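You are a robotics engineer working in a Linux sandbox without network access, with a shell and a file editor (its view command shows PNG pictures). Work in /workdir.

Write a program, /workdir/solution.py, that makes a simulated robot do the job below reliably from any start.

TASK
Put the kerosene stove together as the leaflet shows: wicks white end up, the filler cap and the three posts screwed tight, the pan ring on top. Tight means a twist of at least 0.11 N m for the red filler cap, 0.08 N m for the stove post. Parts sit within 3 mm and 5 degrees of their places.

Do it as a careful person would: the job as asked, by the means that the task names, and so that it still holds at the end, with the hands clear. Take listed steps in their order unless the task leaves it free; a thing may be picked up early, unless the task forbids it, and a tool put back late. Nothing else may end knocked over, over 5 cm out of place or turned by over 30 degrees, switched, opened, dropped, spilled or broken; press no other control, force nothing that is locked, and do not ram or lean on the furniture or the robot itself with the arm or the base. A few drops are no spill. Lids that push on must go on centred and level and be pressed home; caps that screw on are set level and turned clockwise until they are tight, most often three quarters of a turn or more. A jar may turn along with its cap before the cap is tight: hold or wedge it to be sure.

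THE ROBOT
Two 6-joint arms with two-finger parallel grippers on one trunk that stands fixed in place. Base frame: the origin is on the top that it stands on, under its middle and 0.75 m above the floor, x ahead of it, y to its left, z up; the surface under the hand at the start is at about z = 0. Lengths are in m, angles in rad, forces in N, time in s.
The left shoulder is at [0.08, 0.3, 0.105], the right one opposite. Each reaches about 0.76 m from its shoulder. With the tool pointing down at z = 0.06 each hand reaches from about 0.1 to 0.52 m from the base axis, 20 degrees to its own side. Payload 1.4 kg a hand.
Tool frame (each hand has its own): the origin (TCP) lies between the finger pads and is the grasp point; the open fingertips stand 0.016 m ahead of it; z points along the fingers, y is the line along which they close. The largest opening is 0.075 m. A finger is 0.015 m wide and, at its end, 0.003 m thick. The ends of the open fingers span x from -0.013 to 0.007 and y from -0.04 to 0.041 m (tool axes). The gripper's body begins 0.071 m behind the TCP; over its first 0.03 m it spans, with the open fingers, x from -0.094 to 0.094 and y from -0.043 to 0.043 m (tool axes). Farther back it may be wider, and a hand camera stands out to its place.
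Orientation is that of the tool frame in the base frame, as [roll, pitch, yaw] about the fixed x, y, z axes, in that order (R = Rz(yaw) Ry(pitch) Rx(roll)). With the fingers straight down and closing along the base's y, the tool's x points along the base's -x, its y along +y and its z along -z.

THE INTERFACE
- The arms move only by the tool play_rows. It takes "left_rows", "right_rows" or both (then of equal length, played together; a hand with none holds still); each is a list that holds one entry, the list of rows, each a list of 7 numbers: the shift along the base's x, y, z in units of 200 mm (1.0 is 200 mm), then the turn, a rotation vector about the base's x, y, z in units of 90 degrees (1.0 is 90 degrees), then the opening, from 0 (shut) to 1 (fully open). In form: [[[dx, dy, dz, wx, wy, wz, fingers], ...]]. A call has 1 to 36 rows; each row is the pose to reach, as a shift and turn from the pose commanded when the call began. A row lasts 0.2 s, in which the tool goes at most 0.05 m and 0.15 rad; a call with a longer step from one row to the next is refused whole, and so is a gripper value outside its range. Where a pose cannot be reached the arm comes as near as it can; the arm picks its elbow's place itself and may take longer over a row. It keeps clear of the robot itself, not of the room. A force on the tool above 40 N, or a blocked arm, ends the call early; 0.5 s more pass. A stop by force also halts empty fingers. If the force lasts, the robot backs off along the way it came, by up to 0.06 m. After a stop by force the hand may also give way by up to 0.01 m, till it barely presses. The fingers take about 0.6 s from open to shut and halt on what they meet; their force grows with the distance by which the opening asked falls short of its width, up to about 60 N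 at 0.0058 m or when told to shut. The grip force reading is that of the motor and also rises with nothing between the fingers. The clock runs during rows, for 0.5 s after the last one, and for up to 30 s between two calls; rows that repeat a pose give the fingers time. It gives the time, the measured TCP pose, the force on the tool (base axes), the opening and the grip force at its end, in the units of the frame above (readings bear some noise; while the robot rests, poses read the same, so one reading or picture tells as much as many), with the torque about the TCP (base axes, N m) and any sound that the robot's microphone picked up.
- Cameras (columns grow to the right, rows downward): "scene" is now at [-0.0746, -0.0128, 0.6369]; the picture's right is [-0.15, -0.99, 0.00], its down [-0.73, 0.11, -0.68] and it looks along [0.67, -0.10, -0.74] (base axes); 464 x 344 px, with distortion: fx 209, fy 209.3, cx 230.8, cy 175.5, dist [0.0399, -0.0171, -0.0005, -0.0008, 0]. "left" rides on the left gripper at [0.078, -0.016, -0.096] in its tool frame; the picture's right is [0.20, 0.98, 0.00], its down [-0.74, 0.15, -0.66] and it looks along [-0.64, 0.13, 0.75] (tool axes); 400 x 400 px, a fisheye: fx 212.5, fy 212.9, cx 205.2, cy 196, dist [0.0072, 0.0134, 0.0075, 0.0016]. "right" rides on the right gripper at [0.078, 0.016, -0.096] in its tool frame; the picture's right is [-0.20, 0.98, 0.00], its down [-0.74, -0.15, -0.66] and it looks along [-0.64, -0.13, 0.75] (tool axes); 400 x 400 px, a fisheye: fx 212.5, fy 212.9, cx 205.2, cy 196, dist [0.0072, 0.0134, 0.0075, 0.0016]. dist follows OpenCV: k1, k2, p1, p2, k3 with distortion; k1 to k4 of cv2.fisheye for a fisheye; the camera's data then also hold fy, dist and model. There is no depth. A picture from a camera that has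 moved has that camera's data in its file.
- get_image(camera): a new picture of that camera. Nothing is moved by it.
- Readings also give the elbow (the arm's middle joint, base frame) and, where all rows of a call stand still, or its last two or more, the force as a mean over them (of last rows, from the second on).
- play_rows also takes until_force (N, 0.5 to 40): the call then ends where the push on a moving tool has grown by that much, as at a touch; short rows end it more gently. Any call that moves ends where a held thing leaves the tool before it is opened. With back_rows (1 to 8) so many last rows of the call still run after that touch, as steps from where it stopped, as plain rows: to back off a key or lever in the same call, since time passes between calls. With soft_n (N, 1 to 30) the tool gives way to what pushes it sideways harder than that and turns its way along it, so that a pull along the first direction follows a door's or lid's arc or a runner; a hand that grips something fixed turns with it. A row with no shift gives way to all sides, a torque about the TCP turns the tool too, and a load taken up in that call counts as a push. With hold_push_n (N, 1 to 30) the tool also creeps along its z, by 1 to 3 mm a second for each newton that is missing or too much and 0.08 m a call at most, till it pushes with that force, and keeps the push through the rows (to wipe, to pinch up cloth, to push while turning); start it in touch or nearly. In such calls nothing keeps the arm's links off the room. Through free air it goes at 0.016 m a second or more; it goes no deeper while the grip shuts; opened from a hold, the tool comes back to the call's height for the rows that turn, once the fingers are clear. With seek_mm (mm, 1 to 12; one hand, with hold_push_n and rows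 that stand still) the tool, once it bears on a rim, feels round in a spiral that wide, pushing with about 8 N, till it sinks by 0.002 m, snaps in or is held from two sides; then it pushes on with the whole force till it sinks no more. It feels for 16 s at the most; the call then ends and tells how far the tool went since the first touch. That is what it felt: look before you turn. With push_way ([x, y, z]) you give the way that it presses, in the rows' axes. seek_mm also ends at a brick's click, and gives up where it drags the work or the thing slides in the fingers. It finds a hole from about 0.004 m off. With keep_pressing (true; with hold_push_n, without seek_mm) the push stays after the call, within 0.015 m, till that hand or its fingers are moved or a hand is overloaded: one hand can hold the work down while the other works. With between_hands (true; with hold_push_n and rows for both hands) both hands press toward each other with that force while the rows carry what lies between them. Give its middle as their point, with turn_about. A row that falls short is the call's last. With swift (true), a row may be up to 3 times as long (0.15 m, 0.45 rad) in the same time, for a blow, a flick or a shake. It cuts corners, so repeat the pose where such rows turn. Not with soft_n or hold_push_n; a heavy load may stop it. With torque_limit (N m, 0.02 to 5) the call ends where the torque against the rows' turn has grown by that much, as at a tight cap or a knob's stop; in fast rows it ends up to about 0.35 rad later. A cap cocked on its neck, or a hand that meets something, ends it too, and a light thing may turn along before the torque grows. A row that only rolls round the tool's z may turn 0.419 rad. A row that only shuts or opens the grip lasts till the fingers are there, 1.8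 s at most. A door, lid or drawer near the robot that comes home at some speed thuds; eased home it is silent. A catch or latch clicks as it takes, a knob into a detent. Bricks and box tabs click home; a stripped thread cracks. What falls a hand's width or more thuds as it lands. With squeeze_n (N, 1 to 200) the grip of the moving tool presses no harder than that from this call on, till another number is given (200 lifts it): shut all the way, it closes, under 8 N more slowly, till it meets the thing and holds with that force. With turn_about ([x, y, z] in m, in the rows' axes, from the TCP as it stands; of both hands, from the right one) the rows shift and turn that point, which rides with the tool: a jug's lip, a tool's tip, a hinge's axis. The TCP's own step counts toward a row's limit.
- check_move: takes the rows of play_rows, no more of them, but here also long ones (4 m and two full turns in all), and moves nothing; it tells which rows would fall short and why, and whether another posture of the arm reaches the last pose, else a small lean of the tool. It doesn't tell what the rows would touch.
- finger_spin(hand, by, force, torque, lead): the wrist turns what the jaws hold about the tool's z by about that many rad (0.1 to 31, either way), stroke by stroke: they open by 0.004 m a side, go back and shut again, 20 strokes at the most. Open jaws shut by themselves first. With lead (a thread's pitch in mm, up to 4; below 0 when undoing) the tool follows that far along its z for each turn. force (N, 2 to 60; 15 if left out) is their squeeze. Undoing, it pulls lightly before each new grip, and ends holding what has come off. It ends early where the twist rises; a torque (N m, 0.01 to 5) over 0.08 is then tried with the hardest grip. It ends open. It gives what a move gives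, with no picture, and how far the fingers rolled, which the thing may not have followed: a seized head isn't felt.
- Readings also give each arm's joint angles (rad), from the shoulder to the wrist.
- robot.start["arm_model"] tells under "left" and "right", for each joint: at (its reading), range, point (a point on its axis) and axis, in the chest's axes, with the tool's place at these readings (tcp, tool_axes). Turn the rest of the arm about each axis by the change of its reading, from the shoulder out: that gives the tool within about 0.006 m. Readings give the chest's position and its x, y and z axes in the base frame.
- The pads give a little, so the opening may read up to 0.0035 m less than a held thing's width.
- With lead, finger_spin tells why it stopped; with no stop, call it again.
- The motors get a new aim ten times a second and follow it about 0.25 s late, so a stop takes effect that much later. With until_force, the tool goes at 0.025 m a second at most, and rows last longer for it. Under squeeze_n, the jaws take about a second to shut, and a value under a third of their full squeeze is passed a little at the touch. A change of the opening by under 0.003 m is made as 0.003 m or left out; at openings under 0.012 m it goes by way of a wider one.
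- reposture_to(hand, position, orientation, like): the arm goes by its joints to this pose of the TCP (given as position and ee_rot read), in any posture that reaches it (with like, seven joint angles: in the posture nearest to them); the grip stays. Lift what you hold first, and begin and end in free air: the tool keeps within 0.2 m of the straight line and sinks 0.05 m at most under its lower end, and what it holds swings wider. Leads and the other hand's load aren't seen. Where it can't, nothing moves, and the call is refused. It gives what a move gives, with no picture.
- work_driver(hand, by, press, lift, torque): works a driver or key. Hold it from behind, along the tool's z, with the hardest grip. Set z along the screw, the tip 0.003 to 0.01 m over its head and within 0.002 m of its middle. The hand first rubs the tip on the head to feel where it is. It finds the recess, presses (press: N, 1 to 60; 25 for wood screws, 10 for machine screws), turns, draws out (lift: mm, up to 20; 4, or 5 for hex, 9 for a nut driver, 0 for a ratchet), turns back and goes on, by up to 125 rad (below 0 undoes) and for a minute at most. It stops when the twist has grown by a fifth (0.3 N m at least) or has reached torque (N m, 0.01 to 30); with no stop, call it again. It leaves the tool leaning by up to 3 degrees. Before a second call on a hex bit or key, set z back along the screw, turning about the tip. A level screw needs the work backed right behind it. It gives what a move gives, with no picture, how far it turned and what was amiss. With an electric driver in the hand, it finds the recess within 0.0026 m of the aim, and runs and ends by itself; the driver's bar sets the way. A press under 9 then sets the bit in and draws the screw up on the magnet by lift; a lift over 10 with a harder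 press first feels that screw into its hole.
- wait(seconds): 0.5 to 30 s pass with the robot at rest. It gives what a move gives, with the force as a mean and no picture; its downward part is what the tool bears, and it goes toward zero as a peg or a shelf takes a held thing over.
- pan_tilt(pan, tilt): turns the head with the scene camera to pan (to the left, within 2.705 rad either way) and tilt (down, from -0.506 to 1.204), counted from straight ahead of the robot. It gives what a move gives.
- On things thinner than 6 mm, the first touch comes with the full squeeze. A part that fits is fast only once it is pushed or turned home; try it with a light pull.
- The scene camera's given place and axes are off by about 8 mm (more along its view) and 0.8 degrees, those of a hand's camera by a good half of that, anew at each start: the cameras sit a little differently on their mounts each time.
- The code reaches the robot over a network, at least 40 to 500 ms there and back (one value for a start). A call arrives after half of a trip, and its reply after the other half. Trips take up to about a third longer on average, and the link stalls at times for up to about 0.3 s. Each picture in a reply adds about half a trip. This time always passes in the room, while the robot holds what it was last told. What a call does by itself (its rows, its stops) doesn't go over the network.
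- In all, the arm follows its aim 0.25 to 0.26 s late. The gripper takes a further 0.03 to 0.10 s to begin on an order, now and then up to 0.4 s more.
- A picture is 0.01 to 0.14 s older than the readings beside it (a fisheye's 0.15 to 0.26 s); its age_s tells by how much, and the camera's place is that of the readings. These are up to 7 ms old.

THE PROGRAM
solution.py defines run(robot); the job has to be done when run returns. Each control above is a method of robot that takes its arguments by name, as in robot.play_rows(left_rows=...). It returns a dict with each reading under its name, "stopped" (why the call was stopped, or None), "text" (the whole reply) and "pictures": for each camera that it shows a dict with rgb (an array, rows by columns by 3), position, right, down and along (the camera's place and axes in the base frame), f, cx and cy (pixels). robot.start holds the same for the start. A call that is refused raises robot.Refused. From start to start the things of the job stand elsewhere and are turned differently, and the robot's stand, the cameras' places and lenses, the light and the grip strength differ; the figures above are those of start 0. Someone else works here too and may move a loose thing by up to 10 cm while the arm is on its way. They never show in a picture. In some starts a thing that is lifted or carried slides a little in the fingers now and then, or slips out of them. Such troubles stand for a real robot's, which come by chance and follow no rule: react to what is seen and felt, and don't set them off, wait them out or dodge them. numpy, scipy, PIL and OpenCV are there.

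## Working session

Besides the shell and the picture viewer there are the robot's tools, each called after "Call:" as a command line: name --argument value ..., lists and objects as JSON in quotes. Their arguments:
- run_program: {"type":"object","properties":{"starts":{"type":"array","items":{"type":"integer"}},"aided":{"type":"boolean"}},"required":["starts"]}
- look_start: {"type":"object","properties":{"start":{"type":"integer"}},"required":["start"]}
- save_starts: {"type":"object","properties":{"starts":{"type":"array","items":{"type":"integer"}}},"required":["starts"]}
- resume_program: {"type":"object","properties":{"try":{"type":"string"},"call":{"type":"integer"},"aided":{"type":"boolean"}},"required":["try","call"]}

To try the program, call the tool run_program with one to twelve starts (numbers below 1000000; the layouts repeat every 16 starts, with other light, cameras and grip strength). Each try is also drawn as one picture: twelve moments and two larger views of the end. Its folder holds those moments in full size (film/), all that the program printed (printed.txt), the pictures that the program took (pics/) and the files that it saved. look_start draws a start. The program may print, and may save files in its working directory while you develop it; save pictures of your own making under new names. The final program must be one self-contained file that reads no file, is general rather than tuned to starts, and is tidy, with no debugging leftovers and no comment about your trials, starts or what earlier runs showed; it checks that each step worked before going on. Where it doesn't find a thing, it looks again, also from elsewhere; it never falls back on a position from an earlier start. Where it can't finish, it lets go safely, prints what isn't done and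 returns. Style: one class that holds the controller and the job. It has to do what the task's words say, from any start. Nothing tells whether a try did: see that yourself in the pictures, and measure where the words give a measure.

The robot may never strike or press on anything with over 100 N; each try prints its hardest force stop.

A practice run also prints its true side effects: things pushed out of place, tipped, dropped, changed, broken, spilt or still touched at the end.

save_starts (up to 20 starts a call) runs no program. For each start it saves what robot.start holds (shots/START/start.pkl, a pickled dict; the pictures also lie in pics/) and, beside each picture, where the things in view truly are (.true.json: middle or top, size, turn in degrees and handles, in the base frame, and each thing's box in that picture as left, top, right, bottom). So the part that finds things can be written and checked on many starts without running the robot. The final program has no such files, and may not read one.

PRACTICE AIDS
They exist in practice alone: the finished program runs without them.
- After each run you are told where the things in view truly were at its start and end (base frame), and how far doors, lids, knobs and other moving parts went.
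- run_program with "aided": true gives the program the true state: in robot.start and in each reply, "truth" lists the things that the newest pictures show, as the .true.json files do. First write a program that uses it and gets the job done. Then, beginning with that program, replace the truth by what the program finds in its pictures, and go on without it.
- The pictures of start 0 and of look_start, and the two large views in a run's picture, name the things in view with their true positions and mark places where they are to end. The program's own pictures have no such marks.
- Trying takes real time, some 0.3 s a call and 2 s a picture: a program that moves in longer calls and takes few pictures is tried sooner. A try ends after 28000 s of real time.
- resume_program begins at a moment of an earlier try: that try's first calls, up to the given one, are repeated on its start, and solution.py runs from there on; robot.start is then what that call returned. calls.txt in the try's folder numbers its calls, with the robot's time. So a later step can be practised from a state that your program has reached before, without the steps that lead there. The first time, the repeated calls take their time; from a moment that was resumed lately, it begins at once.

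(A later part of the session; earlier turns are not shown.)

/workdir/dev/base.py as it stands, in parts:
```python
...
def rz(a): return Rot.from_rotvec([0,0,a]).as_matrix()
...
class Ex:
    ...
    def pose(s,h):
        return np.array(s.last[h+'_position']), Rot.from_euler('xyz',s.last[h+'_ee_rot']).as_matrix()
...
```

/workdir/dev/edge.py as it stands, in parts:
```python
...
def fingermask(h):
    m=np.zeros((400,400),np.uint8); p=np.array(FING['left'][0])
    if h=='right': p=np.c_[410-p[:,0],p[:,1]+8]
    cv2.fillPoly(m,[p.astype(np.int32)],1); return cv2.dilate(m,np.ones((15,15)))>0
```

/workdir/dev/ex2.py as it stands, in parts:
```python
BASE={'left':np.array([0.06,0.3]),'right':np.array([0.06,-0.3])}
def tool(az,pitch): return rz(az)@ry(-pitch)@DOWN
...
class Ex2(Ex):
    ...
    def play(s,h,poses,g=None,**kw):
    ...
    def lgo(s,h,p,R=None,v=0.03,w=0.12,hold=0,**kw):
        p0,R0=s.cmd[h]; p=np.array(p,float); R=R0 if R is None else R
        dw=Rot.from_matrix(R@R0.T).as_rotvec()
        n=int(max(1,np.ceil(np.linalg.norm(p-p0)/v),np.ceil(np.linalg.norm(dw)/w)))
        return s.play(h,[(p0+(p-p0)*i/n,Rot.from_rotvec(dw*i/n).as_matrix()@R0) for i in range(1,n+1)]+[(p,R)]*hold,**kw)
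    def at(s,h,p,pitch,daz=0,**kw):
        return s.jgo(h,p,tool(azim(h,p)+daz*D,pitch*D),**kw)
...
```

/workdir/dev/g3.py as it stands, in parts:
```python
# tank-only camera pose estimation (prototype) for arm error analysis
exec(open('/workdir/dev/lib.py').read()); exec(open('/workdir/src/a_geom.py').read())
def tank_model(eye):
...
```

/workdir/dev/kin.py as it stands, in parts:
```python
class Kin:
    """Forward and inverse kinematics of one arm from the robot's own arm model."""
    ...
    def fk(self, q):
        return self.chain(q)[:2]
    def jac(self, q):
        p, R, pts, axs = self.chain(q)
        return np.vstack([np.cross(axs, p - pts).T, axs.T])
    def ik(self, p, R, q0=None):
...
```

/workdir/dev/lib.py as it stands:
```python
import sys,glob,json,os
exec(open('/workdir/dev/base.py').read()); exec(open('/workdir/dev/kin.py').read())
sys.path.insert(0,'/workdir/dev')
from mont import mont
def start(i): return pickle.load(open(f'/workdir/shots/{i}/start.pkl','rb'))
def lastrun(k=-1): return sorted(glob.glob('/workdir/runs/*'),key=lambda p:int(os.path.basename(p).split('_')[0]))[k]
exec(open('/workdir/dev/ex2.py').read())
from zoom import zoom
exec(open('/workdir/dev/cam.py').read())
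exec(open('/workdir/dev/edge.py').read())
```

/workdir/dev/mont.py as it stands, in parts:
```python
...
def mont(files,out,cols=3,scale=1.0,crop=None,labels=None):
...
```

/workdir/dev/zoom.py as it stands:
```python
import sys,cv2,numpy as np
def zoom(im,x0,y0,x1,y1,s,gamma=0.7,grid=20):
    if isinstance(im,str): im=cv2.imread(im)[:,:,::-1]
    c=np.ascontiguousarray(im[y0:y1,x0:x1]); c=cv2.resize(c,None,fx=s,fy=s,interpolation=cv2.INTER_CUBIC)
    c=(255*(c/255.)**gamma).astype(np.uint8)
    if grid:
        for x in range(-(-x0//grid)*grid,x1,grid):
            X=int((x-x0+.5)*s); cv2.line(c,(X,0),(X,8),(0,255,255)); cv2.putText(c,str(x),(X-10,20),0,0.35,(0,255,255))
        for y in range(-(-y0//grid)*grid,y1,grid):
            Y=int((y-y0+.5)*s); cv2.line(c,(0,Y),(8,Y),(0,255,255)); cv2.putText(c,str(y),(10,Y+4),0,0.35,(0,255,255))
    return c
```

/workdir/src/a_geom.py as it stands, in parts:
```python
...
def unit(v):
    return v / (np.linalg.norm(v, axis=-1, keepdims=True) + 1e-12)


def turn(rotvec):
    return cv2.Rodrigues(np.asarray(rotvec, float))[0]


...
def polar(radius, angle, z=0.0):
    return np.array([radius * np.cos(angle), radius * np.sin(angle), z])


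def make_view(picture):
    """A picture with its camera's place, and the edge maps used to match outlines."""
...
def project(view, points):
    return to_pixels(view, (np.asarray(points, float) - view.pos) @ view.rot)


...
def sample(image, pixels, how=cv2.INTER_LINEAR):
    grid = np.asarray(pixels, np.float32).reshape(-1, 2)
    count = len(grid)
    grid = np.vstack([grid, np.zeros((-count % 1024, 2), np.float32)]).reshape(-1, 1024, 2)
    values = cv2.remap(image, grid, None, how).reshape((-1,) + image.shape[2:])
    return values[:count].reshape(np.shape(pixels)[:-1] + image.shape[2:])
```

View /workdir/tmp/a.png

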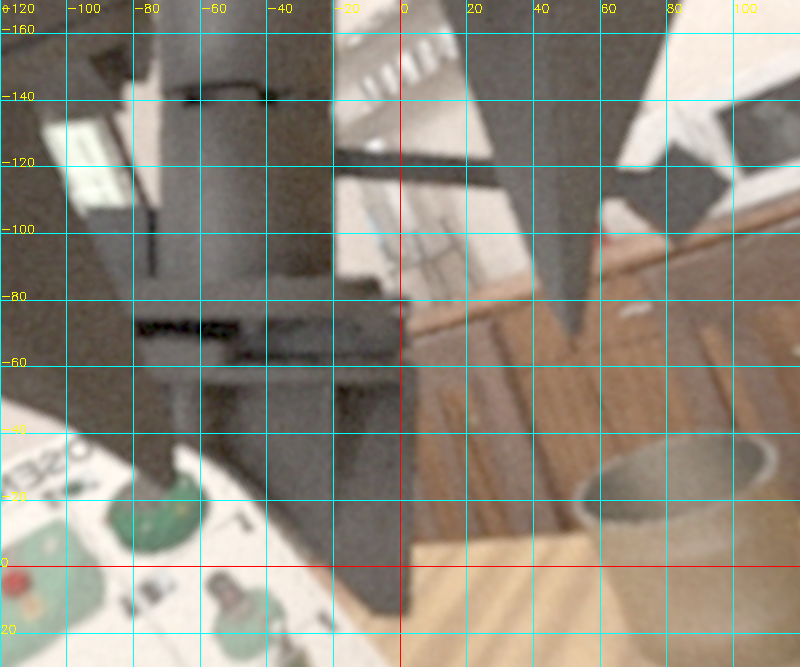

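```bash
cd /workdir
python3 - <<'E'
exec(open('dev/lib.py').read())
for run in ('004_start2','004_start3','004_start5'):
  log=pickle.load(open('runs/'+run+'/log.pkl','rb')); st=start(int(run[-1]))
  for h in BASE:
    K=Kin(st,h); L=[];T=[];Q=[];QJ=[];QC=[]
    for (t0,o0),(tag,o) in zip(log,log[1:]):
        if tag[0]=='step' and tag[1]==h:
            qj=np.array(o0[h+'_joint angles'])[K.use]
            L.append(o['qc']-qj); T.append(K.jac(o['q']).T@np.r_[o['F'],o['M']]); Q.append(o['q']); QJ.append(qj); QC.append(o['qc'])
    L=np.array(L);T=np.array(T)
    print(run[-1],h[0],'lag+',(L[7:13].mean(0)*1000).round(),'lag-',(L[26:37].mean(0)*1000).round(),'sd',(L[26:37].std(0)*1000).round(1),'tau+',T[7:13].mean(0).round(2),'tau-',T[26:37].mean(0).round(2),'sd',T[26:37].std(0).round(2))
print((np.c_[QC-QC[0],QJ-QC[0]][6:30]*1000).round().astype(int)[:,[0,6,1,7,2,8,3,9,4,10,5,11]].T)
E
```

```text
2 l lag+ [ 10.  21. -19.  16.  16.  16.] lag- [-10. -31.  17. -20. -14. -13.] sd [1.7 3.8 6.  4.  2.9 2.7] tau+ [-0.29  1.01  2.06  1.53  0.09 -0.09] tau- [ 0.29 -0.63 -1.78 -1.45 -0.12  0.1 ] sd [0.16 0.28 0.46 0.32 0.07 0.03]
2 r lag+ [  8.  19. -18.  11.  14.  13.] lag- [-10. -30.  19. -19. -16. -15.] sd [1.8 2.8 3.8 2.5 3.  2.5] tau+ [-0.34  1.17  2.36  1.76  0.1  -0.1 ] tau- [ 0.31 -0.85 -2.06 -1.6  -0.1   0.08] sd [0.21 0.16 0.28 0.23 0.08 0.04]
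3 l lag+ [  9.  16. -16.  16.  16.  13.] lag- [ -9. -31.  18. -21. -18. -14.] sd [2.2 3.2 4.5 3.6 2.  2.4] tau+ [-0.3   1.02  2.    1.47  0.08 -0.1 ] tau- [ 0.33 -0.7  -1.84 -1.46 -0.11  0.08] sd [0.26 0.17 0.25 0.2  0.11 0.02]
3 r lag+ [  7.  21. -22.  18.  16.  15.] lag- [-11. -28.  15. -18. -16. -18.] sd [1.8 3.6 3.8 2.4 2.3 2. ] tau+ [-0.28  0.97  1.96  1.44  0.07 -0.11] tau- [ 0.19 -0.79 -2.   -1.57 -0.06  0.09] sd [0.18 0.32 0.39 0.23 0.08 0.02]
5 l lag+ [  8.  20. -19.  12.  16.  13.] lag- [ -9. -31.  17. -17. -16. -16.] sd [1.6 2.9 3.9 3.5 2.2 2.4] tau+ [-0.4   0.84  1.84  1.41  0.14 -0.12] tau- [ 0.28 -0.79 -1.95 -1.54 -0.09  0.08] sd [0.14 0.23 0.27 0.21 0.06 0.03]
5 r lag+ [  9.  17. -14.  10.  17.  14.] lag- [ -8. -29.  14. -15. -18. -11.] sd [2.1 3.3 4.1 2.8 2.3 2.1] tau+ [-0.22  0.97  1.94  1.44  0.04 -0.07] tau- [ 0.3  -0.63 -1.76 -1.44 -0.11  0.08] sd [0.2  0.27 0.27 0.15 0.09 0.02]
[[ 30  35  40  45  50  55  60  55  50  45  40  35  30  25  20  15  10   5   0  -5 -10 -15 -20 -25]
 [ 26  26  30  35  42  47  54  53  51  47  47  42  39  32  30  23  18  14   7   4   0  -3 -12 -14]
 [ 30  35  40  45  50  55  60  55  50  45  40  35  30  25  20  15  10   5   0  -5 -10 -15 -20 -25]
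 [ 13  13  27  29  34  34  43  43  41  41  41  41  39  39  39  38  32  31  29  29  11  11  10   8]
 [-30 -35 -40 -45 -50 -55 -60 -55 -50 -45 -40 -35 -30 -25 -20 -15 -10  -5   0   5  10  15  20  25]
 [-17 -17 -31 -31 -37 -38 -44 -45 -45 -45 -44 -44 -44 -33 -33 -26 -10 -10  -9  -9   4   4   9   9]
 [ 30  35  40  45  50  55  60  55  50  45  40  35  30  25  20  15  10   5   0  -5 -10 -15 -20 -25]
 [ 20  20  32  36  43  43  48  50  50  50  50  48  48  38  36  29  17  13  13  13   1  -2  -6  -9]
 [ 30  35  40  45  50  55  60  55  50  45  40  35  30  25  20  15  10   5   0  -5 -10 -15 -20 -25]
 [ 19  19  21  22  35  38  45  47  45  45  43  43  43  38  38  36  28  22  16  14  10   7  -4  -5]
 [ 30  35  40  45  50  55  60  55  50  45  40  35  30  25  20  15  10   5   0  -5 -10 -15 -20 -25]
 [ 17  19  23  28  40  45  49  49  49  49  49  47  42  37  35  28  17  12   9   5   3   0 -10 -16]]
```

```bash
cd /workdir
cat > dev/e5.py <<'E'
def run(robot):
    e=Ex2(robot); h='left'
    e.lgo(h,[0.398,0.294,0.18],tool(0,15*D)); e.at(h,[0.36,0.18,0.22],25); e.at(h,[0.34,0,0.18],30,hold=3)
    K=e.K[h]; q0=K.ik(*e.cmd[h],e.q(h))[0]
    up=np.array([9,19,17,15,16,14])*1e-3; dn=-np.array([9,30,19,19,16,14])*1e-3; mid=(up+dn)/2
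    def rd():
        return e.q(h),K.ik(*e.pose(h),q0)[0]
    rng=np.random.default_rng(0); out=[]
    for J in ([0,3],[1,4],[2,5]):
        m=np.zeros(6); m[J]=1
        for A,n in ((.015,1),(.015,3),(.03,1),(.03,3)):
            for rep in range(7):
                q=e.q(h); tgt=np.where(m>0,q0+rng.normal(0,.004,6),q)
                back=np.where(m>0,tgt-A+dn,q+mid); a=np.where(m>0,tgt-A+up,q+mid); b=np.where(m>0,tgt+up,q+mid)
                e.play(h,[K.fk(x) for x in [back,back]+[a+(b-a)*(i+1)/n for i in range(n)]+[b]])
                out.append(('re',J,A,n,tgt,q,*rd()))
        for dl in (0,.005,.01,.015,.025):
            for rep in range(6):
                q=e.q(h); s=1 if rep<3 else -1
                e.play(h,[K.fk(x) for x in [q+mid,np.where(m>0,q+(up if s>0 else dn)+s*dl,q+mid),q+mid]])
                out.append(('pu',J,dl,s,q,q,*rd()))
    pickle.dump(out,open('out.pkl','wb'))
E
cat dev/base.py dev/kin.py dev/ex2.py dev/e5.py > solution.py
```

```text
(no output)
```

Call:
run_program --starts '[2]' --aided true

```text
start 2: the program ran to its end; ended at 257 s after 177 calls; force stops 0; side effects: none; picture: runs/006_start2/film.png
truly, at the start (base frame, m): stove tank middle [0.32, 0.0, 0.064], turned -90.0 degrees; wick tube middle [0.26, 0.17, 0.066], turned -90.0 degrees; wick tube middle [0.26, 0.212, 0.066], turned -90.0 degrees; wick tube middle [0.26, 0.38, 0.066], turned -90.0 degrees; wick tube middle [0.26, 0.254, 0.066], turned -90.0 degrees; wick tube middle [0.26, 0.296, 0.066], turned -90.0 degrees; wide pierced sleeve middle [0.27, -0.355, 0.052], turned 0.0 degrees; wick tube middle [0.26, 0.338, 0.066], turned -90.0 degrees; narrow pierced sleeve middle [0.255, -0.245, 0.052], turned 0.0 degrees; black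 pan ring middle [0.44, -0.275, 0.02], turned -90.0 degrees; heat shield middle [0.385, 0.32, 0.056], turned 0.0 degrees; flame spreader middle [0.23, -0.165, 0.022], turned 0.0 degrees; red filler cap middle [0.365, 0.185, 0.017], turned 0.0 degrees; stove post middle [0.487, 0.08, 0.085], turned -90.0 degrees; stove post middle [0.487, 0.0, 0.085], turned -90.0 degrees; stove post middle [0.487, -0.08, 0.085], turned -90.0 degrees
truly, at the end (base frame, m): stove tank middle [0.32, 0.0, 0.064], turned -90.0 degrees; wick tube middle [0.26, 0.17, 0.066], turned -90.0 degrees; wick tube middle [0.26, 0.212, 0.066], turned -90.0 degrees; wick tube middle [0.26, 0.38, 0.066], turned -90.0 degrees; wick tube middle [0.26, 0.254, 0.066], turned -90.0 degrees; wick tube middle [0.26, 0.296, 0.066], turned -90.0 degrees; wide pierced sleeve middle [0.27, -0.355, 0.052], turned 0.0 degrees; wick tube middle [0.26, 0.338, 0.066], turned -90.0 degrees; narrow pierced sleeve middle [0.255, -0.245, 0.052], turned 0.0 degrees; black pan ring middle [0.44, -0.275, 0.02], turned -90.0 degrees; heat shield middle [0.385, 0.32, 0.056], turned 0.0 degrees; flame spreader middle [0.23, -0.165, 0.022], turned 0.0 degrees; red filler cap middle [0.365, 0.185, 0.017], turned 0.0 degrees; stove post middle [0.487, 0.08, 0.085], turned -90.0 degrees; stove post middle [0.487, 0.0, 0.085], turned -90.0 degrees; stove post middle [0.487, -0.08, 0.085], turned -90.0 degrees
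```

```bash
cd /workdir; python3 - <<'E'
exec(open('dev/lib.py').read())
out=pickle.load(open(lastrun()+'/out.pkl','rb'))
from collections import defaultdict
G=defaultdict(list)
for k,J,A,n,tgt,q,qj,qp in out: G[(k,tuple(J),A,n if k=='re' else 0)].append(((qj-tgt)*1000,(qj-q)*1000))
for (k,J,A,n),L in G.items():
    E=np.array([l[0] for l in L]); oth=[j for j in range(6) if j not in J]
    print(k,J,A,n,*[E[:,j].round().astype(int) for j in J],'others',np.abs(E[:,oth]).max(0).round())
E
```

```text
re (0, 3) 0.015 1 [ 0  1  3  6  3 -1  2] [-2  4  2 -5 -5 -8  0] others [2. 2. 2. 0.]
re (0, 3) 0.015 3 [ 1  4  3 -1  1  2  0] [-5 -8  0 -7 -2  1 -6] others [1. 0. 0. 0.]
re (0, 3) 0.03 1 [6 6 4 5 4 4 4] [ -9 -10 -11  -8 -10  -5   1] others [0. 2. 0. 0.]
re (0, 3) 0.03 3 [-1  5  3  1  4  1  2] [-2 -1  3 -9  5 -4  1] others [0. 0. 0. 0.]
pu (0, 3) 0 0 [0 0 0 0 0 0] [ 2  0  0  0 -2  2] others [2. 0. 2. 0.]
pu (0, 3) 0.005 0 [ 0  1  0  0  2 -2] [0 0 0 0 0 0] others [0. 0. 2. 0.]
pu (0, 3) 0.01 0 [0 0 2 2 0 0] [0 2 0 0 0 0] others [0. 0. 0. 0.]
pu (0, 3) 0.015 0 [ 3  4  2  0  1 -1] [ 0  0  0 -4  0 -5] others [0. 2. 2. 0.]
pu (0, 3) 0.025 0 [ 8  9  9 -4 -2 -5] [ 7  3  2 -3 -6 -8] others [0. 2. 0. 0.]
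re (1, 4) 0.015 1 [ 3 -4 -5  5  0 -9  0] [-1 -1  0 -1  5  5  2] others [2. 2. 0. 0.]
re (1, 4) 0.015 3 [ 5  0 -6 -1  0  3  1] [3 3 5 2 8 2 2] others [2. 0. 0. 0.]
re (1, 4) 0.03 1 [ 1 -2 -6  8  3  9  1] [ 3  5 -1 -1 -2  0  3] others [3. 0. 0. 0.]
re (1, 4) 0.03 3 [-5 -3 -4 -5 -1 -2 -3] [3 4 4 6 5 7 4] others [2. 0. 0. 0.]
pu (1, 4) 0 0 [ 0  0  0 -1  0  0] [-2  0  0  0  0  0] others [2. 0. 0. 0.]
pu (1, 4) 0.005 0 [ 0  0  0  0 -2  0] [ 2  2  0 -2  0 -2] others [2. 0. 0. 0.]
pu (1, 4) 0.01 0 [ 2  0  0  0 -2  0] [ 2  4  3 -2 -1 -2] others [0. 0. 0. 0.]
pu (1, 4) 0.015 0 [5 2 0 0 0 0] [ 5  4  3 -7 -5 -4] others [2. 2. 0. 0.]
pu (1, 4) 0.025 0 [ 3  2  5 -8 -9 -9] [  9   7   9  -6 -10  -9] others [2. 0. 0. 0.]
re (2, 5) 0.015 1 [ 0  9  2 13  6  0  0] [-4 -3 -1 -6 -6  0 -5] others [2. 0. 0. 1.]
re (2, 5) 0.015 3 [ 2 -1  9  1  7 -3  4] [-3 -1 -3 -2 -2  2  1] others [2. 2. 0. 1.]
re (2, 5) 0.03 1 [ 4  5 14  1 -7  5  7] [-5 -3 -5 -1 -3 -3 -2] others [4. 0. 0. 1.]
re (2, 5) 0.03 3 [-3  0  3  4  9 -2  3] [-2  1  1  0  2  1  3] others [2. 0. 0. 1.]
pu (2, 5) 0 0 [0 0 0 0 0 0] [-2  0  0  0  0  0] others [2. 1. 2. 1.]
pu (2, 5) 0.005 0 [0 0 1 0 0 0] [ 0  0  0 -1 -2 -2] others [2. 0. 0. 0.]
pu (2, 5) 0.01 0 [0 4 3 0 0 0] [ 4  0  0  0 -4 -2] others [4. 0. 0. 0.]
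pu (2, 5) 0.015 0 [4 1 7 0 0 0] [ 2  2  3 -3 -5 -4] others [2. 0. 0. 0.]
pu (2, 5) 0.025 0 [  4  14   7  -5 -11  -3] [ 5  6  6 -6 -7 -7] others [2. 2. 0. 1.]
```

```bash
cd /workdir
cat > src/c_fit.py <<'E'
def make_body(kind, pos, rot=None):
    return Data(kind=kind, pos=np.array(pos, float), rot=np.eye(3) if rot is None else rot)


def outline(body, view, spacing=4.0):
    """Points and directions along the edges that a body could show to a camera."""
    shape = SHAPES[body.kind]
    eye = (view.pos - body.pos) @ body.rot
    points, ways = [], []

    def count(length, middle, least):
        return int(np.clip(length * view.focal[0] / np.linalg.norm(eye - middle) / spacing, least, 90))

    def line(a, b):
        n = count(np.linalg.norm(b - a), (a + b) / 2, 1)
        points.append(a + np.outer((np.arange(n) + 0.5) / n, b - a))
        ways.append(np.tile(unit(b - a), (n, 1)))

    for d in shape.drums:
        for key, z, r in (("b", d.z0, d.r0), ("t", d.z1, d.r1), ("j", d.z0, d.bore0), ("i", d.z1, d.bore1)):
            if key in d.edges:
                middle = np.array([d.x, d.y, z])
                n = count(2 * np.pi * r, middle, 8)
                angle = 2 * np.pi * (np.arange(n) + 0.5) / n
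                points.append(middle + r * np.c_[np.cos(angle), np.sin(angle), 0 * angle])
                ways.append(np.c_[-np.sin(angle), np.cos(angle), 0 * angle])
        reach = np.hypot(eye[0] - d.x, eye[1] - d.y)
        if "s" in d.edges and reach > 1.1 * d.r0:
            for side in (-1, 1):
                angle = np.arctan2(eye[1] - d.y, eye[0] - d.x) + side * np.arccos(d.r0 / reach)
                line(polar(d.r0, angle, d.z0) + [d.x, d.y, 0], polar(d.r1, angle, d.z1) + [d.x, d.y, 0])
    for a, b in shape.lines:
        line(np.array(a), np.array(b))
    return body.pos + np.vstack(points) @ body.rot.T, np.vstack(ways) @ body.rot.T


def hidden(points, eye, bodies, slack=0.0004):
    """Which points lie behind one of the bodies, seen from the eye."""
    out = np.zeros(len(points), bool)
    for body in bodies:
        x, y, z0, z1, outer, bore = SHAPES[body.kind].solids[:, :, None]
        start = (points - body.pos) @ body.rot
        way = (eye - body.pos) @ body.rot - start
        rise = np.where(np.abs(way[:, 2]) < 1e-6, 1e-6, way[:, 2])
        a, b = (z0 + slack - start[:, 2]) / rise, (z1 - slack - start[:, 2]) / rise
        first, last = np.maximum(np.minimum(a, b), 0), np.minimum(np.maximum(a, b), 1)
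        px, py = start[:, 0] - x, start[:, 1] - y
        nearest = np.clip(-(px * way[:, 0] + py * way[:, 1]) / (way[:, 0] ** 2 + way[:, 1] ** 2 + 1e-12), first, last)
        radius = [np.hypot(px + t * way[:, 0], py + t * way[:, 1]) for t in (nearest, first, last)]
        out |= ((first < last) & (radius[0] < outer - slack) & (np.maximum(*radius[1:]) > bore + slack)).any(0)
    return out


def shown(body, view, world, spacing=4.0):
    points, ways = outline(body, view, spacing)
    keep = ~hidden(points, view.pos, [body] + [other for other in world if other is not body])
    return points[keep], ways[keep]


def across(view, points, ways):
    pixels = project(view, points)
    along = unit(project(view, points + 1e-4 * ways) - pixels)
    return pixels, np.stack([-along[..., 1], along[..., 0]], -1)


def agreement(view, points, ways, moves, pivot, blur):
    """For each trial move (shift, turn about the pivot) of an outline, the sum of its agreement with the picture."""
    field = cv2.GaussianBlur(view.grain, (0, 0), blur) * view.free[..., None]
    total = np.zeros(len(moves))
    if len(points):
        for i in range(0, len(moves), 1500):
            part = moves[i:i + 1500]
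            rots = Rotation.from_rotvec(part[:, 3:]).as_matrix().transpose(0, 2, 1)
            pixels, n = across(view, (points - pivot) @ rots + pivot + part[:, None, :3], ways @ rots)
            seen = sample(field, pixels)
            total[i:i + 1500] = (seen[..., 0] * (n[..., 0] ** 2 - n[..., 1] ** 2) + seen[..., 1] * 2 * n[..., 0] * n[..., 1]).sum(1)
    return total


def grid(*axes):
    """All sums of steps along the given axes; each is (six numbers, half range, step)."""
    moves = np.zeros((1, 6))
    for way, span, step in axes:
        n = int(round(span / step))
        moves = (moves[:, None] + np.outer(np.arange(-n, n + 1) * step, way)).reshape(-1, 6)
    return moves


def nearest_edges(view, pixels, normals, reach):
    """How far along its normal each outline point is from an edge in the picture, and that edge's strength."""
    steps = np.arange(-reach - 1, reach + 1.01, 0.25)
    side = np.c_[normals[:, 1], -normals[:, 0]]
    spots = pixels[:, None] + normals[:, None] * steps[:, None]
    profile = sum(sample(view.smooth, spots + k * side[:, None], cv2.INTER_CUBIC) for k in (-1.2, 0, 1.2)) / 3
    slope = np.linalg.norm(profile[:, 4:] - profile[:, :-4], axis=2)
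    steps = steps[3:-3]
    peak = (slope[:, 1:-1] >= slope[:, :-2]) & (slope[:, 1:-1] > slope[:, 2:])
    best = (np.sqrt(slope[:, 1:-1]) * peak * np.exp(-(steps / reach) ** 2)).argmax(1)
    row = np.arange(len(pixels))
    a, b, c = slope[row, best], slope[row, best + 1], slope[row, best + 2]
    offset = steps[best] + 0.125 * np.clip((a - c) / np.minimum(a - 2 * b + c, -1e-6), -1, 1)
    return offset, b * peak[row, best]


def displace(thing, move):
    thing.pos, thing.rot = thing.pos + move[:3], turn(move[3:]) @ thing.rot


def fit(views, bodies, spreads, world, reaches=(4, 3, 2.5, 2, 1.5, 1.5)):
    """Moves cameras and bodies together, each within its spread, until outlines lie on the pictures' edges.

    Returns the covariance of all the moves and, for each body and view, the matched and the visible points' count.
    """
    things = views + bodies
    stiffness = np.diag(1 / np.concatenate(spreads) ** 2)
    total = np.zeros(6 * len(things))
    for reach in reaches:
        slopes, gaps, weights, owners = [], [], [], []
        for v, view in enumerate(views):
            for b, body in enumerate(bodies):
                points, ways = shown(body, view, world)
                keep = sample(view.free, project(view, points), cv2.INTER_NEAREST) > 0 if len(points) else []
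                if np.sum(keep) == 0:
                    continue
                points = points[keep]
                pixels, normals = across(view, points, ways[keep])
                gap, strength = nearest_edges(view, pixels, normals, reach)
                pull = np.stack([((project(view, points + 1e-5 * e) - pixels) * normals).sum(1) for e in np.eye(3)], 1) / 1e-5
                slope = np.zeros((len(points), len(things), 6))
                slope[:, v] = -np.c_[pull, np.cross(points - view.pos, pull)]
                slope[:, len(views) + b] = np.c_[pull, np.cross(points - body.pos, pull)]
                slopes.append(slope.reshape(len(points), -1))
                gaps.append(gap)
                weights.append(np.clip((strength - 3) / 10, 0, 1))
                owners.append(np.full(len(points), b * len(views) + v))
        if not slopes:
            return np.linalg.inv(stiffness), np.zeros((len(bodies), len(views))), np.zeros((len(bodies), len(views)))
        slopes, gaps, weights, owners = np.vstack(slopes), *map(np.concatenate, (gaps, weights, owners))
        step = np.zeros_like(total)
        for k in range(6):
            trust = weights / (1 + ((gaps - slopes @ step) / (reach * (0.6 if k < 2 else 0.3))) ** 2) / 0.6 ** 2
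            normal = (slopes.T * trust) @ slopes + stiffness
            step = np.linalg.solve(normal, (slopes.T * trust) @ gaps - stiffness @ total)
        total += step
        for thing, move in zip(things, step.reshape(-1, 6)):
            displace(thing, move)
    good = (np.abs(gaps - slopes @ step) < 0.8) & (weights > 0.2)
    counts = [np.bincount(owners, w, len(bodies) * len(views)).reshape(len(bodies), -1) for w in (good * 1.0, np.ones(len(good)))]
    return np.linalg.inv(normal), *counts
E
cat > src/b_shapes.py <<'E'
def drum(z0, z1, r0, r1=None, bore=(0, 0), at=(0, 0), edges="bts", solid=True):
    """An upright cone or tube; edges names those that show: bottom, top, sides, inner top (i), inner bottom (j)."""
    return Data(x=at[0], y=at[1], z0=z0, z1=z1, r0=r0, r1=r1 or r0, bore0=bore[0], bore1=bore[1], edges=edges, solid=solid)


def shape(drums, lines=()):
    solids = [[d.x, d.y, d.z0, d.z1, min(d.r0, d.r1), max(d.bore0, d.bore1) or -1] for d in drums if d.solid]
    return Data(drums=drums, lines=lines, solids=np.array(solids).T,
                height=max(d.z1 for d in drums), radius=max(d.r0 for d in drums))


def fin_lines(angle):
    corners = [(0.045, 0.022), (0.104, 0.022), (0.104, 0.004)]
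    side = polar(0.002, angle + np.pi / 2)
    return [(polar(a[0], angle, a[1]) + s * side, polar(b[0], angle, b[1]) + s * side)
            for a, b in zip(corners, corners[1:]) for s in (-1, 1)]


WICK_HOLES = [polar(0.0365, k * 60 * DEG, 0.100) for k in range(6)]
STUDS = [polar(0.090, k * 120 * DEG, 0.0636) for k in range(3)]
NECK = polar(0.097, np.pi, 0.072)
LEVER = polar(0.118, -50 * DEG, 0.090)
SHAPES = {
    "tank": shape([drum(0, 0.056, 0.1183, edges="ts"), drum(0.056, 0.061, 0.085, edges=""), drum(0.061, 0.097, 0.043, edges=""),
                   drum(0.097, 0.100, 0.068, edges="t"),
                   drum(0.100, 0.107, 0.058, 0.056, bore=(0.0504, 0.0527), edges="btij"),
                   drum(0.100, 0.109, 0.0245, 0.0215, edges="bt"),
                   drum(0.060, 0.072, 0.0115, bore=(0.0087, 0.0087), at=NECK, edges="tis")]
                  + [drum(0.099, 0.100, 0.0056, at=p, edges="t", solid=False) for p in WICK_HOLES]
                  + [drum(0.060, 0.0636, 0.010, at=p, edges="t") for p in STUDS]
                  + [drum(0.0636, 0.076, 0.0035, at=p, edges="ts") for p in STUDS]),
    "cap": shape([drum(0, 0.016, 0.015)]),
    "wick": shape([drum(0, 0.052, 0.005, edges="bs"), drum(0.052, 0.060, 0.0045, edges="bts")]),
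    "narrow": shape([drum(0, 0.085, 0.0285, bore=(0.026, 0.026), edges="btsi")]),
    "wide": shape([drum(0, 0.085, 0.0495, bore=(0.047, 0.047), edges="btsi")]),
    "shield": shape([drum(0, 0.094, 0.062, bore=(0.0595, 0.0595), edges="btsi")]),
    "spreader": shape([drum(0, 0.008, 0.024, edges=""), drum(0.008, 0.011, 0.031, edges="t"), drum(0.011, 0.025, 0.007)]),
    "post": shape([drum(0, 0.140, 0.0075, edges=""), drum(0.140, 0.152, 0.0035, edges="ts")],
                  [(polar(0.00866, k * 60 * DEG), polar(0.00866, k * 60 * DEG, 0.14)) for k in range(6)]
                  + [(polar(0.00866, k * 60 * DEG, z), polar(0.00866, (k + 1) * 60 * DEG, z)) for k in range(6) for z in (0, 0.14)]),
    "ring": shape([drum(0, 0.004, 0.100, bore=(0.076, 0.076), edges="tij")]
                  + [drum(0, 0.004, 0.0055, at=p, edges="t", solid=False) for p in STUDS],
                  [line for k in range(3) for line in fin_lines((60 + 120 * k) * DEG)]),
}


E
cat > dev/v.py <<'E'
exec(open('/workdir/dev/lib.py').read())
for f in ('a_geom','b_shapes','c_fit'): exec(open(f'/workdir/src/{f}.py').read())
def loadpic(f):
    j=json.load(open(f.replace('.png','.json'))); j['rgb']=np.ascontiguousarray(cv2.imread(f)[:,:,::-1]); return j
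def draw(v,bodies,world=None,box=None,s=3,gamma=.65,spacing=3):
    H,W=v.rgb.shape[:2]; x0,y0,x1,y1=[int(a) for a in (box or (0,0,W,H))]; x0=max(x0,0);y0=max(y0,0)
    z=zoom(v.rgb.astype(np.uint8),x0,y0,x1,y1,s,gamma); C=[(255,0,255),(0,255,255),(255,255,0),(255,0,0),(0,80,255)]
    for i,b in enumerate(bodies):
        P=shown(b,v,world or bodies,spacing)[0]
        if not len(P): continue
        uv=project(v,P); ok=sample(v.free,uv,cv2.INTER_NEAREST)>0
        for u,w in uv[ok]: cv2.circle(z,(int((u-x0+.5)*s*16-8),int((w-y0+.5)*s*16-8)),14,C[i%5],-1,cv2.LINE_AA,4)
    return z
def around(v,p,r=50):
    u,w=project(v,p); u=np.clip(u,r,v.rgb.shape[1]-r); w=np.clip(w,r,v.rgb.shape[0]-r); return (u-r,w-r,u+r,w+r)
def layout(dx=0,dy=0):
    B=lambda k,x,y,z=.009,a=0: make_body(k,[x+dx,y+dy,z],rz(a))
    return [B('tank',.32,0),B('cap',.365,.185),B('narrow',.255,-.245),B('wide',.27,-.355),B('shield',.385,.32),B('spreader',.23,-.165),B('ring',.44,-.275)]+[B('post',.487,y) for y in(.08,0,-.08)]+[B('wick',.26,.17+.042*i,.036) for i in range(6)]
E
cat > dev/g6.py <<'E'
exec(open('/workdir/dev/v.py').read())
W=layout(); V={}
for f in sorted(glob.glob('runs/003_start1/pics/*t.png'))+sorted(glob.glob('runs/005_start2/pics/*t.png')):
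    h='left' if 'left' in f else 'right'
    v=make_view(loadpic(f)); v.free[fingermask(h)]=0
    PT=[shown(b,v,W,8) for b in W]; P=np.vstack([p for p,t in PT]); T=np.vstack([t for p,t in PT]); k=sample(v.free,project(v,P),cv2.INTER_NEAREST)>0; P=P[k];T=T[k]
    ax=lambda i:np.r_[0,0,0,v.rot[:,i]]
    M=grid((ax(0),6*D,.6*D),(ax(1),6*D,.6*D),(ax(2),4*D,2*D)); m=M[agreement(v,P,T,M,v.pos,1.5).argmax()]; displace(v,-m)
    cov,good,tot=fit([v],W,[np.r_[[.01]*3,[.05]*3]]+[np.full(6,1e-6)]*len(W),W,(6,5,4,3,3,2,2,1.5))
    print(f[5:8],f[-13:-4],'%d/%d'%(good.sum(),tot.sum()),end='; ')
    if good.sum()>.55*tot.sum(): V[f]=(v.pos,v.rot)
pickle.dump(V,open('tmp/g6.pkl','wb'))
E
time python3 dev/g6.py; cat > dev/g7.py <<'E'
exec(open('/workdir/dev/v.py').read())
V=pickle.load(open('tmp/g6.pkl','rb')); W=layout()
def gv(r,n):
    f=glob.glob(f'runs/{r}_*/pics/{n}*.png')[0]; v=make_view(loadpic(f)); v.pos,v.rot=V[f]; return v
E
python3 - <<'E'
exec(open('/workdir/dev/g7.py').read())
ims=[]
for r,n,p,rad in (('003','050',[.43,-.275,.01],135),('003','056',[.25,-.26,.05],120),('003','038',[.487,.05,.12],60),('003','025',[.26,.22,.07],60),('003','011',[.25,-.14,.04],45),('003','070',[.385,-.07,.09],60)):
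    v=gv(r,n); ims.append(draw(v,W,W,around(v,p,rad),320/rad,spacing=5))
mont(ims,'tmp/a.png',3)
E
```

```text
003 /000_left 348/420; 003 000_right 328/504; 003 /004_left 684/773; 003 /007_left 1004/1243; 003 /009_left 1004/1289; 003 /011_left 908/1187; 003 /014_left 773/942; 003 /016_left 784/948; 003 /018_left 725/856; 003 /021_left 659/816; 003 /023_left 659/849; 003 /025_left 620/838; 003 /028_left 410/763; 003 /030_left 245/364; 003 /033_left 423/709; 003 /036_left 553/659; 003 /038_left 527/663; 003 /041_left 12/16; 003 /043_left 462/558; 003 /046_left 462/516; 003 048_right 352/546; 003 050_right 239/366; 003 053_right 422/635; 003 056_right 553/934; 003 058_right 355/670; 003 061_right 550/927; 003 063_right 527/868; 003 065_right 613/1023; 003 068_right 843/1139; 003 070_right 816/1091; 003 073_right 494/674; 003 076_right 31/51; 003 078_right 466/637; 003 /082_left 933/1190; 003 083_right 816/1091; 005 /000_left 308/373; 005 000_right 289/493; 005 /006_left 948/1281; 005 /008_left 856/1183; 005 /010_left 854/1101; 005 /013_left 954/1271; 005 /016_left 682/867; 005 /018_left 682/965; 005 /020_left 912/1227; 005 /024_left 417/557; 005 /026_left 423/553; 005 /029_left 418/549; 005 /031_left 410/552; 005 /033_left 427/553; 005 040_right 864/1191; 005 042_right 837/1074; 005 044_right 920/1296; 005 047_right 667/911; 005 050_right 762/1000; 005 052_right 737/1012; 005 055_right 778/1027; 005 058_right 417/548; 005 061_right 410/544; 005 063_right 405/544; 005 065_right 411/543; 005 068_right 410/545; 005 074_right 796/1095; 005 076_right 746/1003; 005 079_right 771/1048; 005 081_right 808/1106; 
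real	0m26.725s
user	0m44.037s
sys	0m1.479s
```

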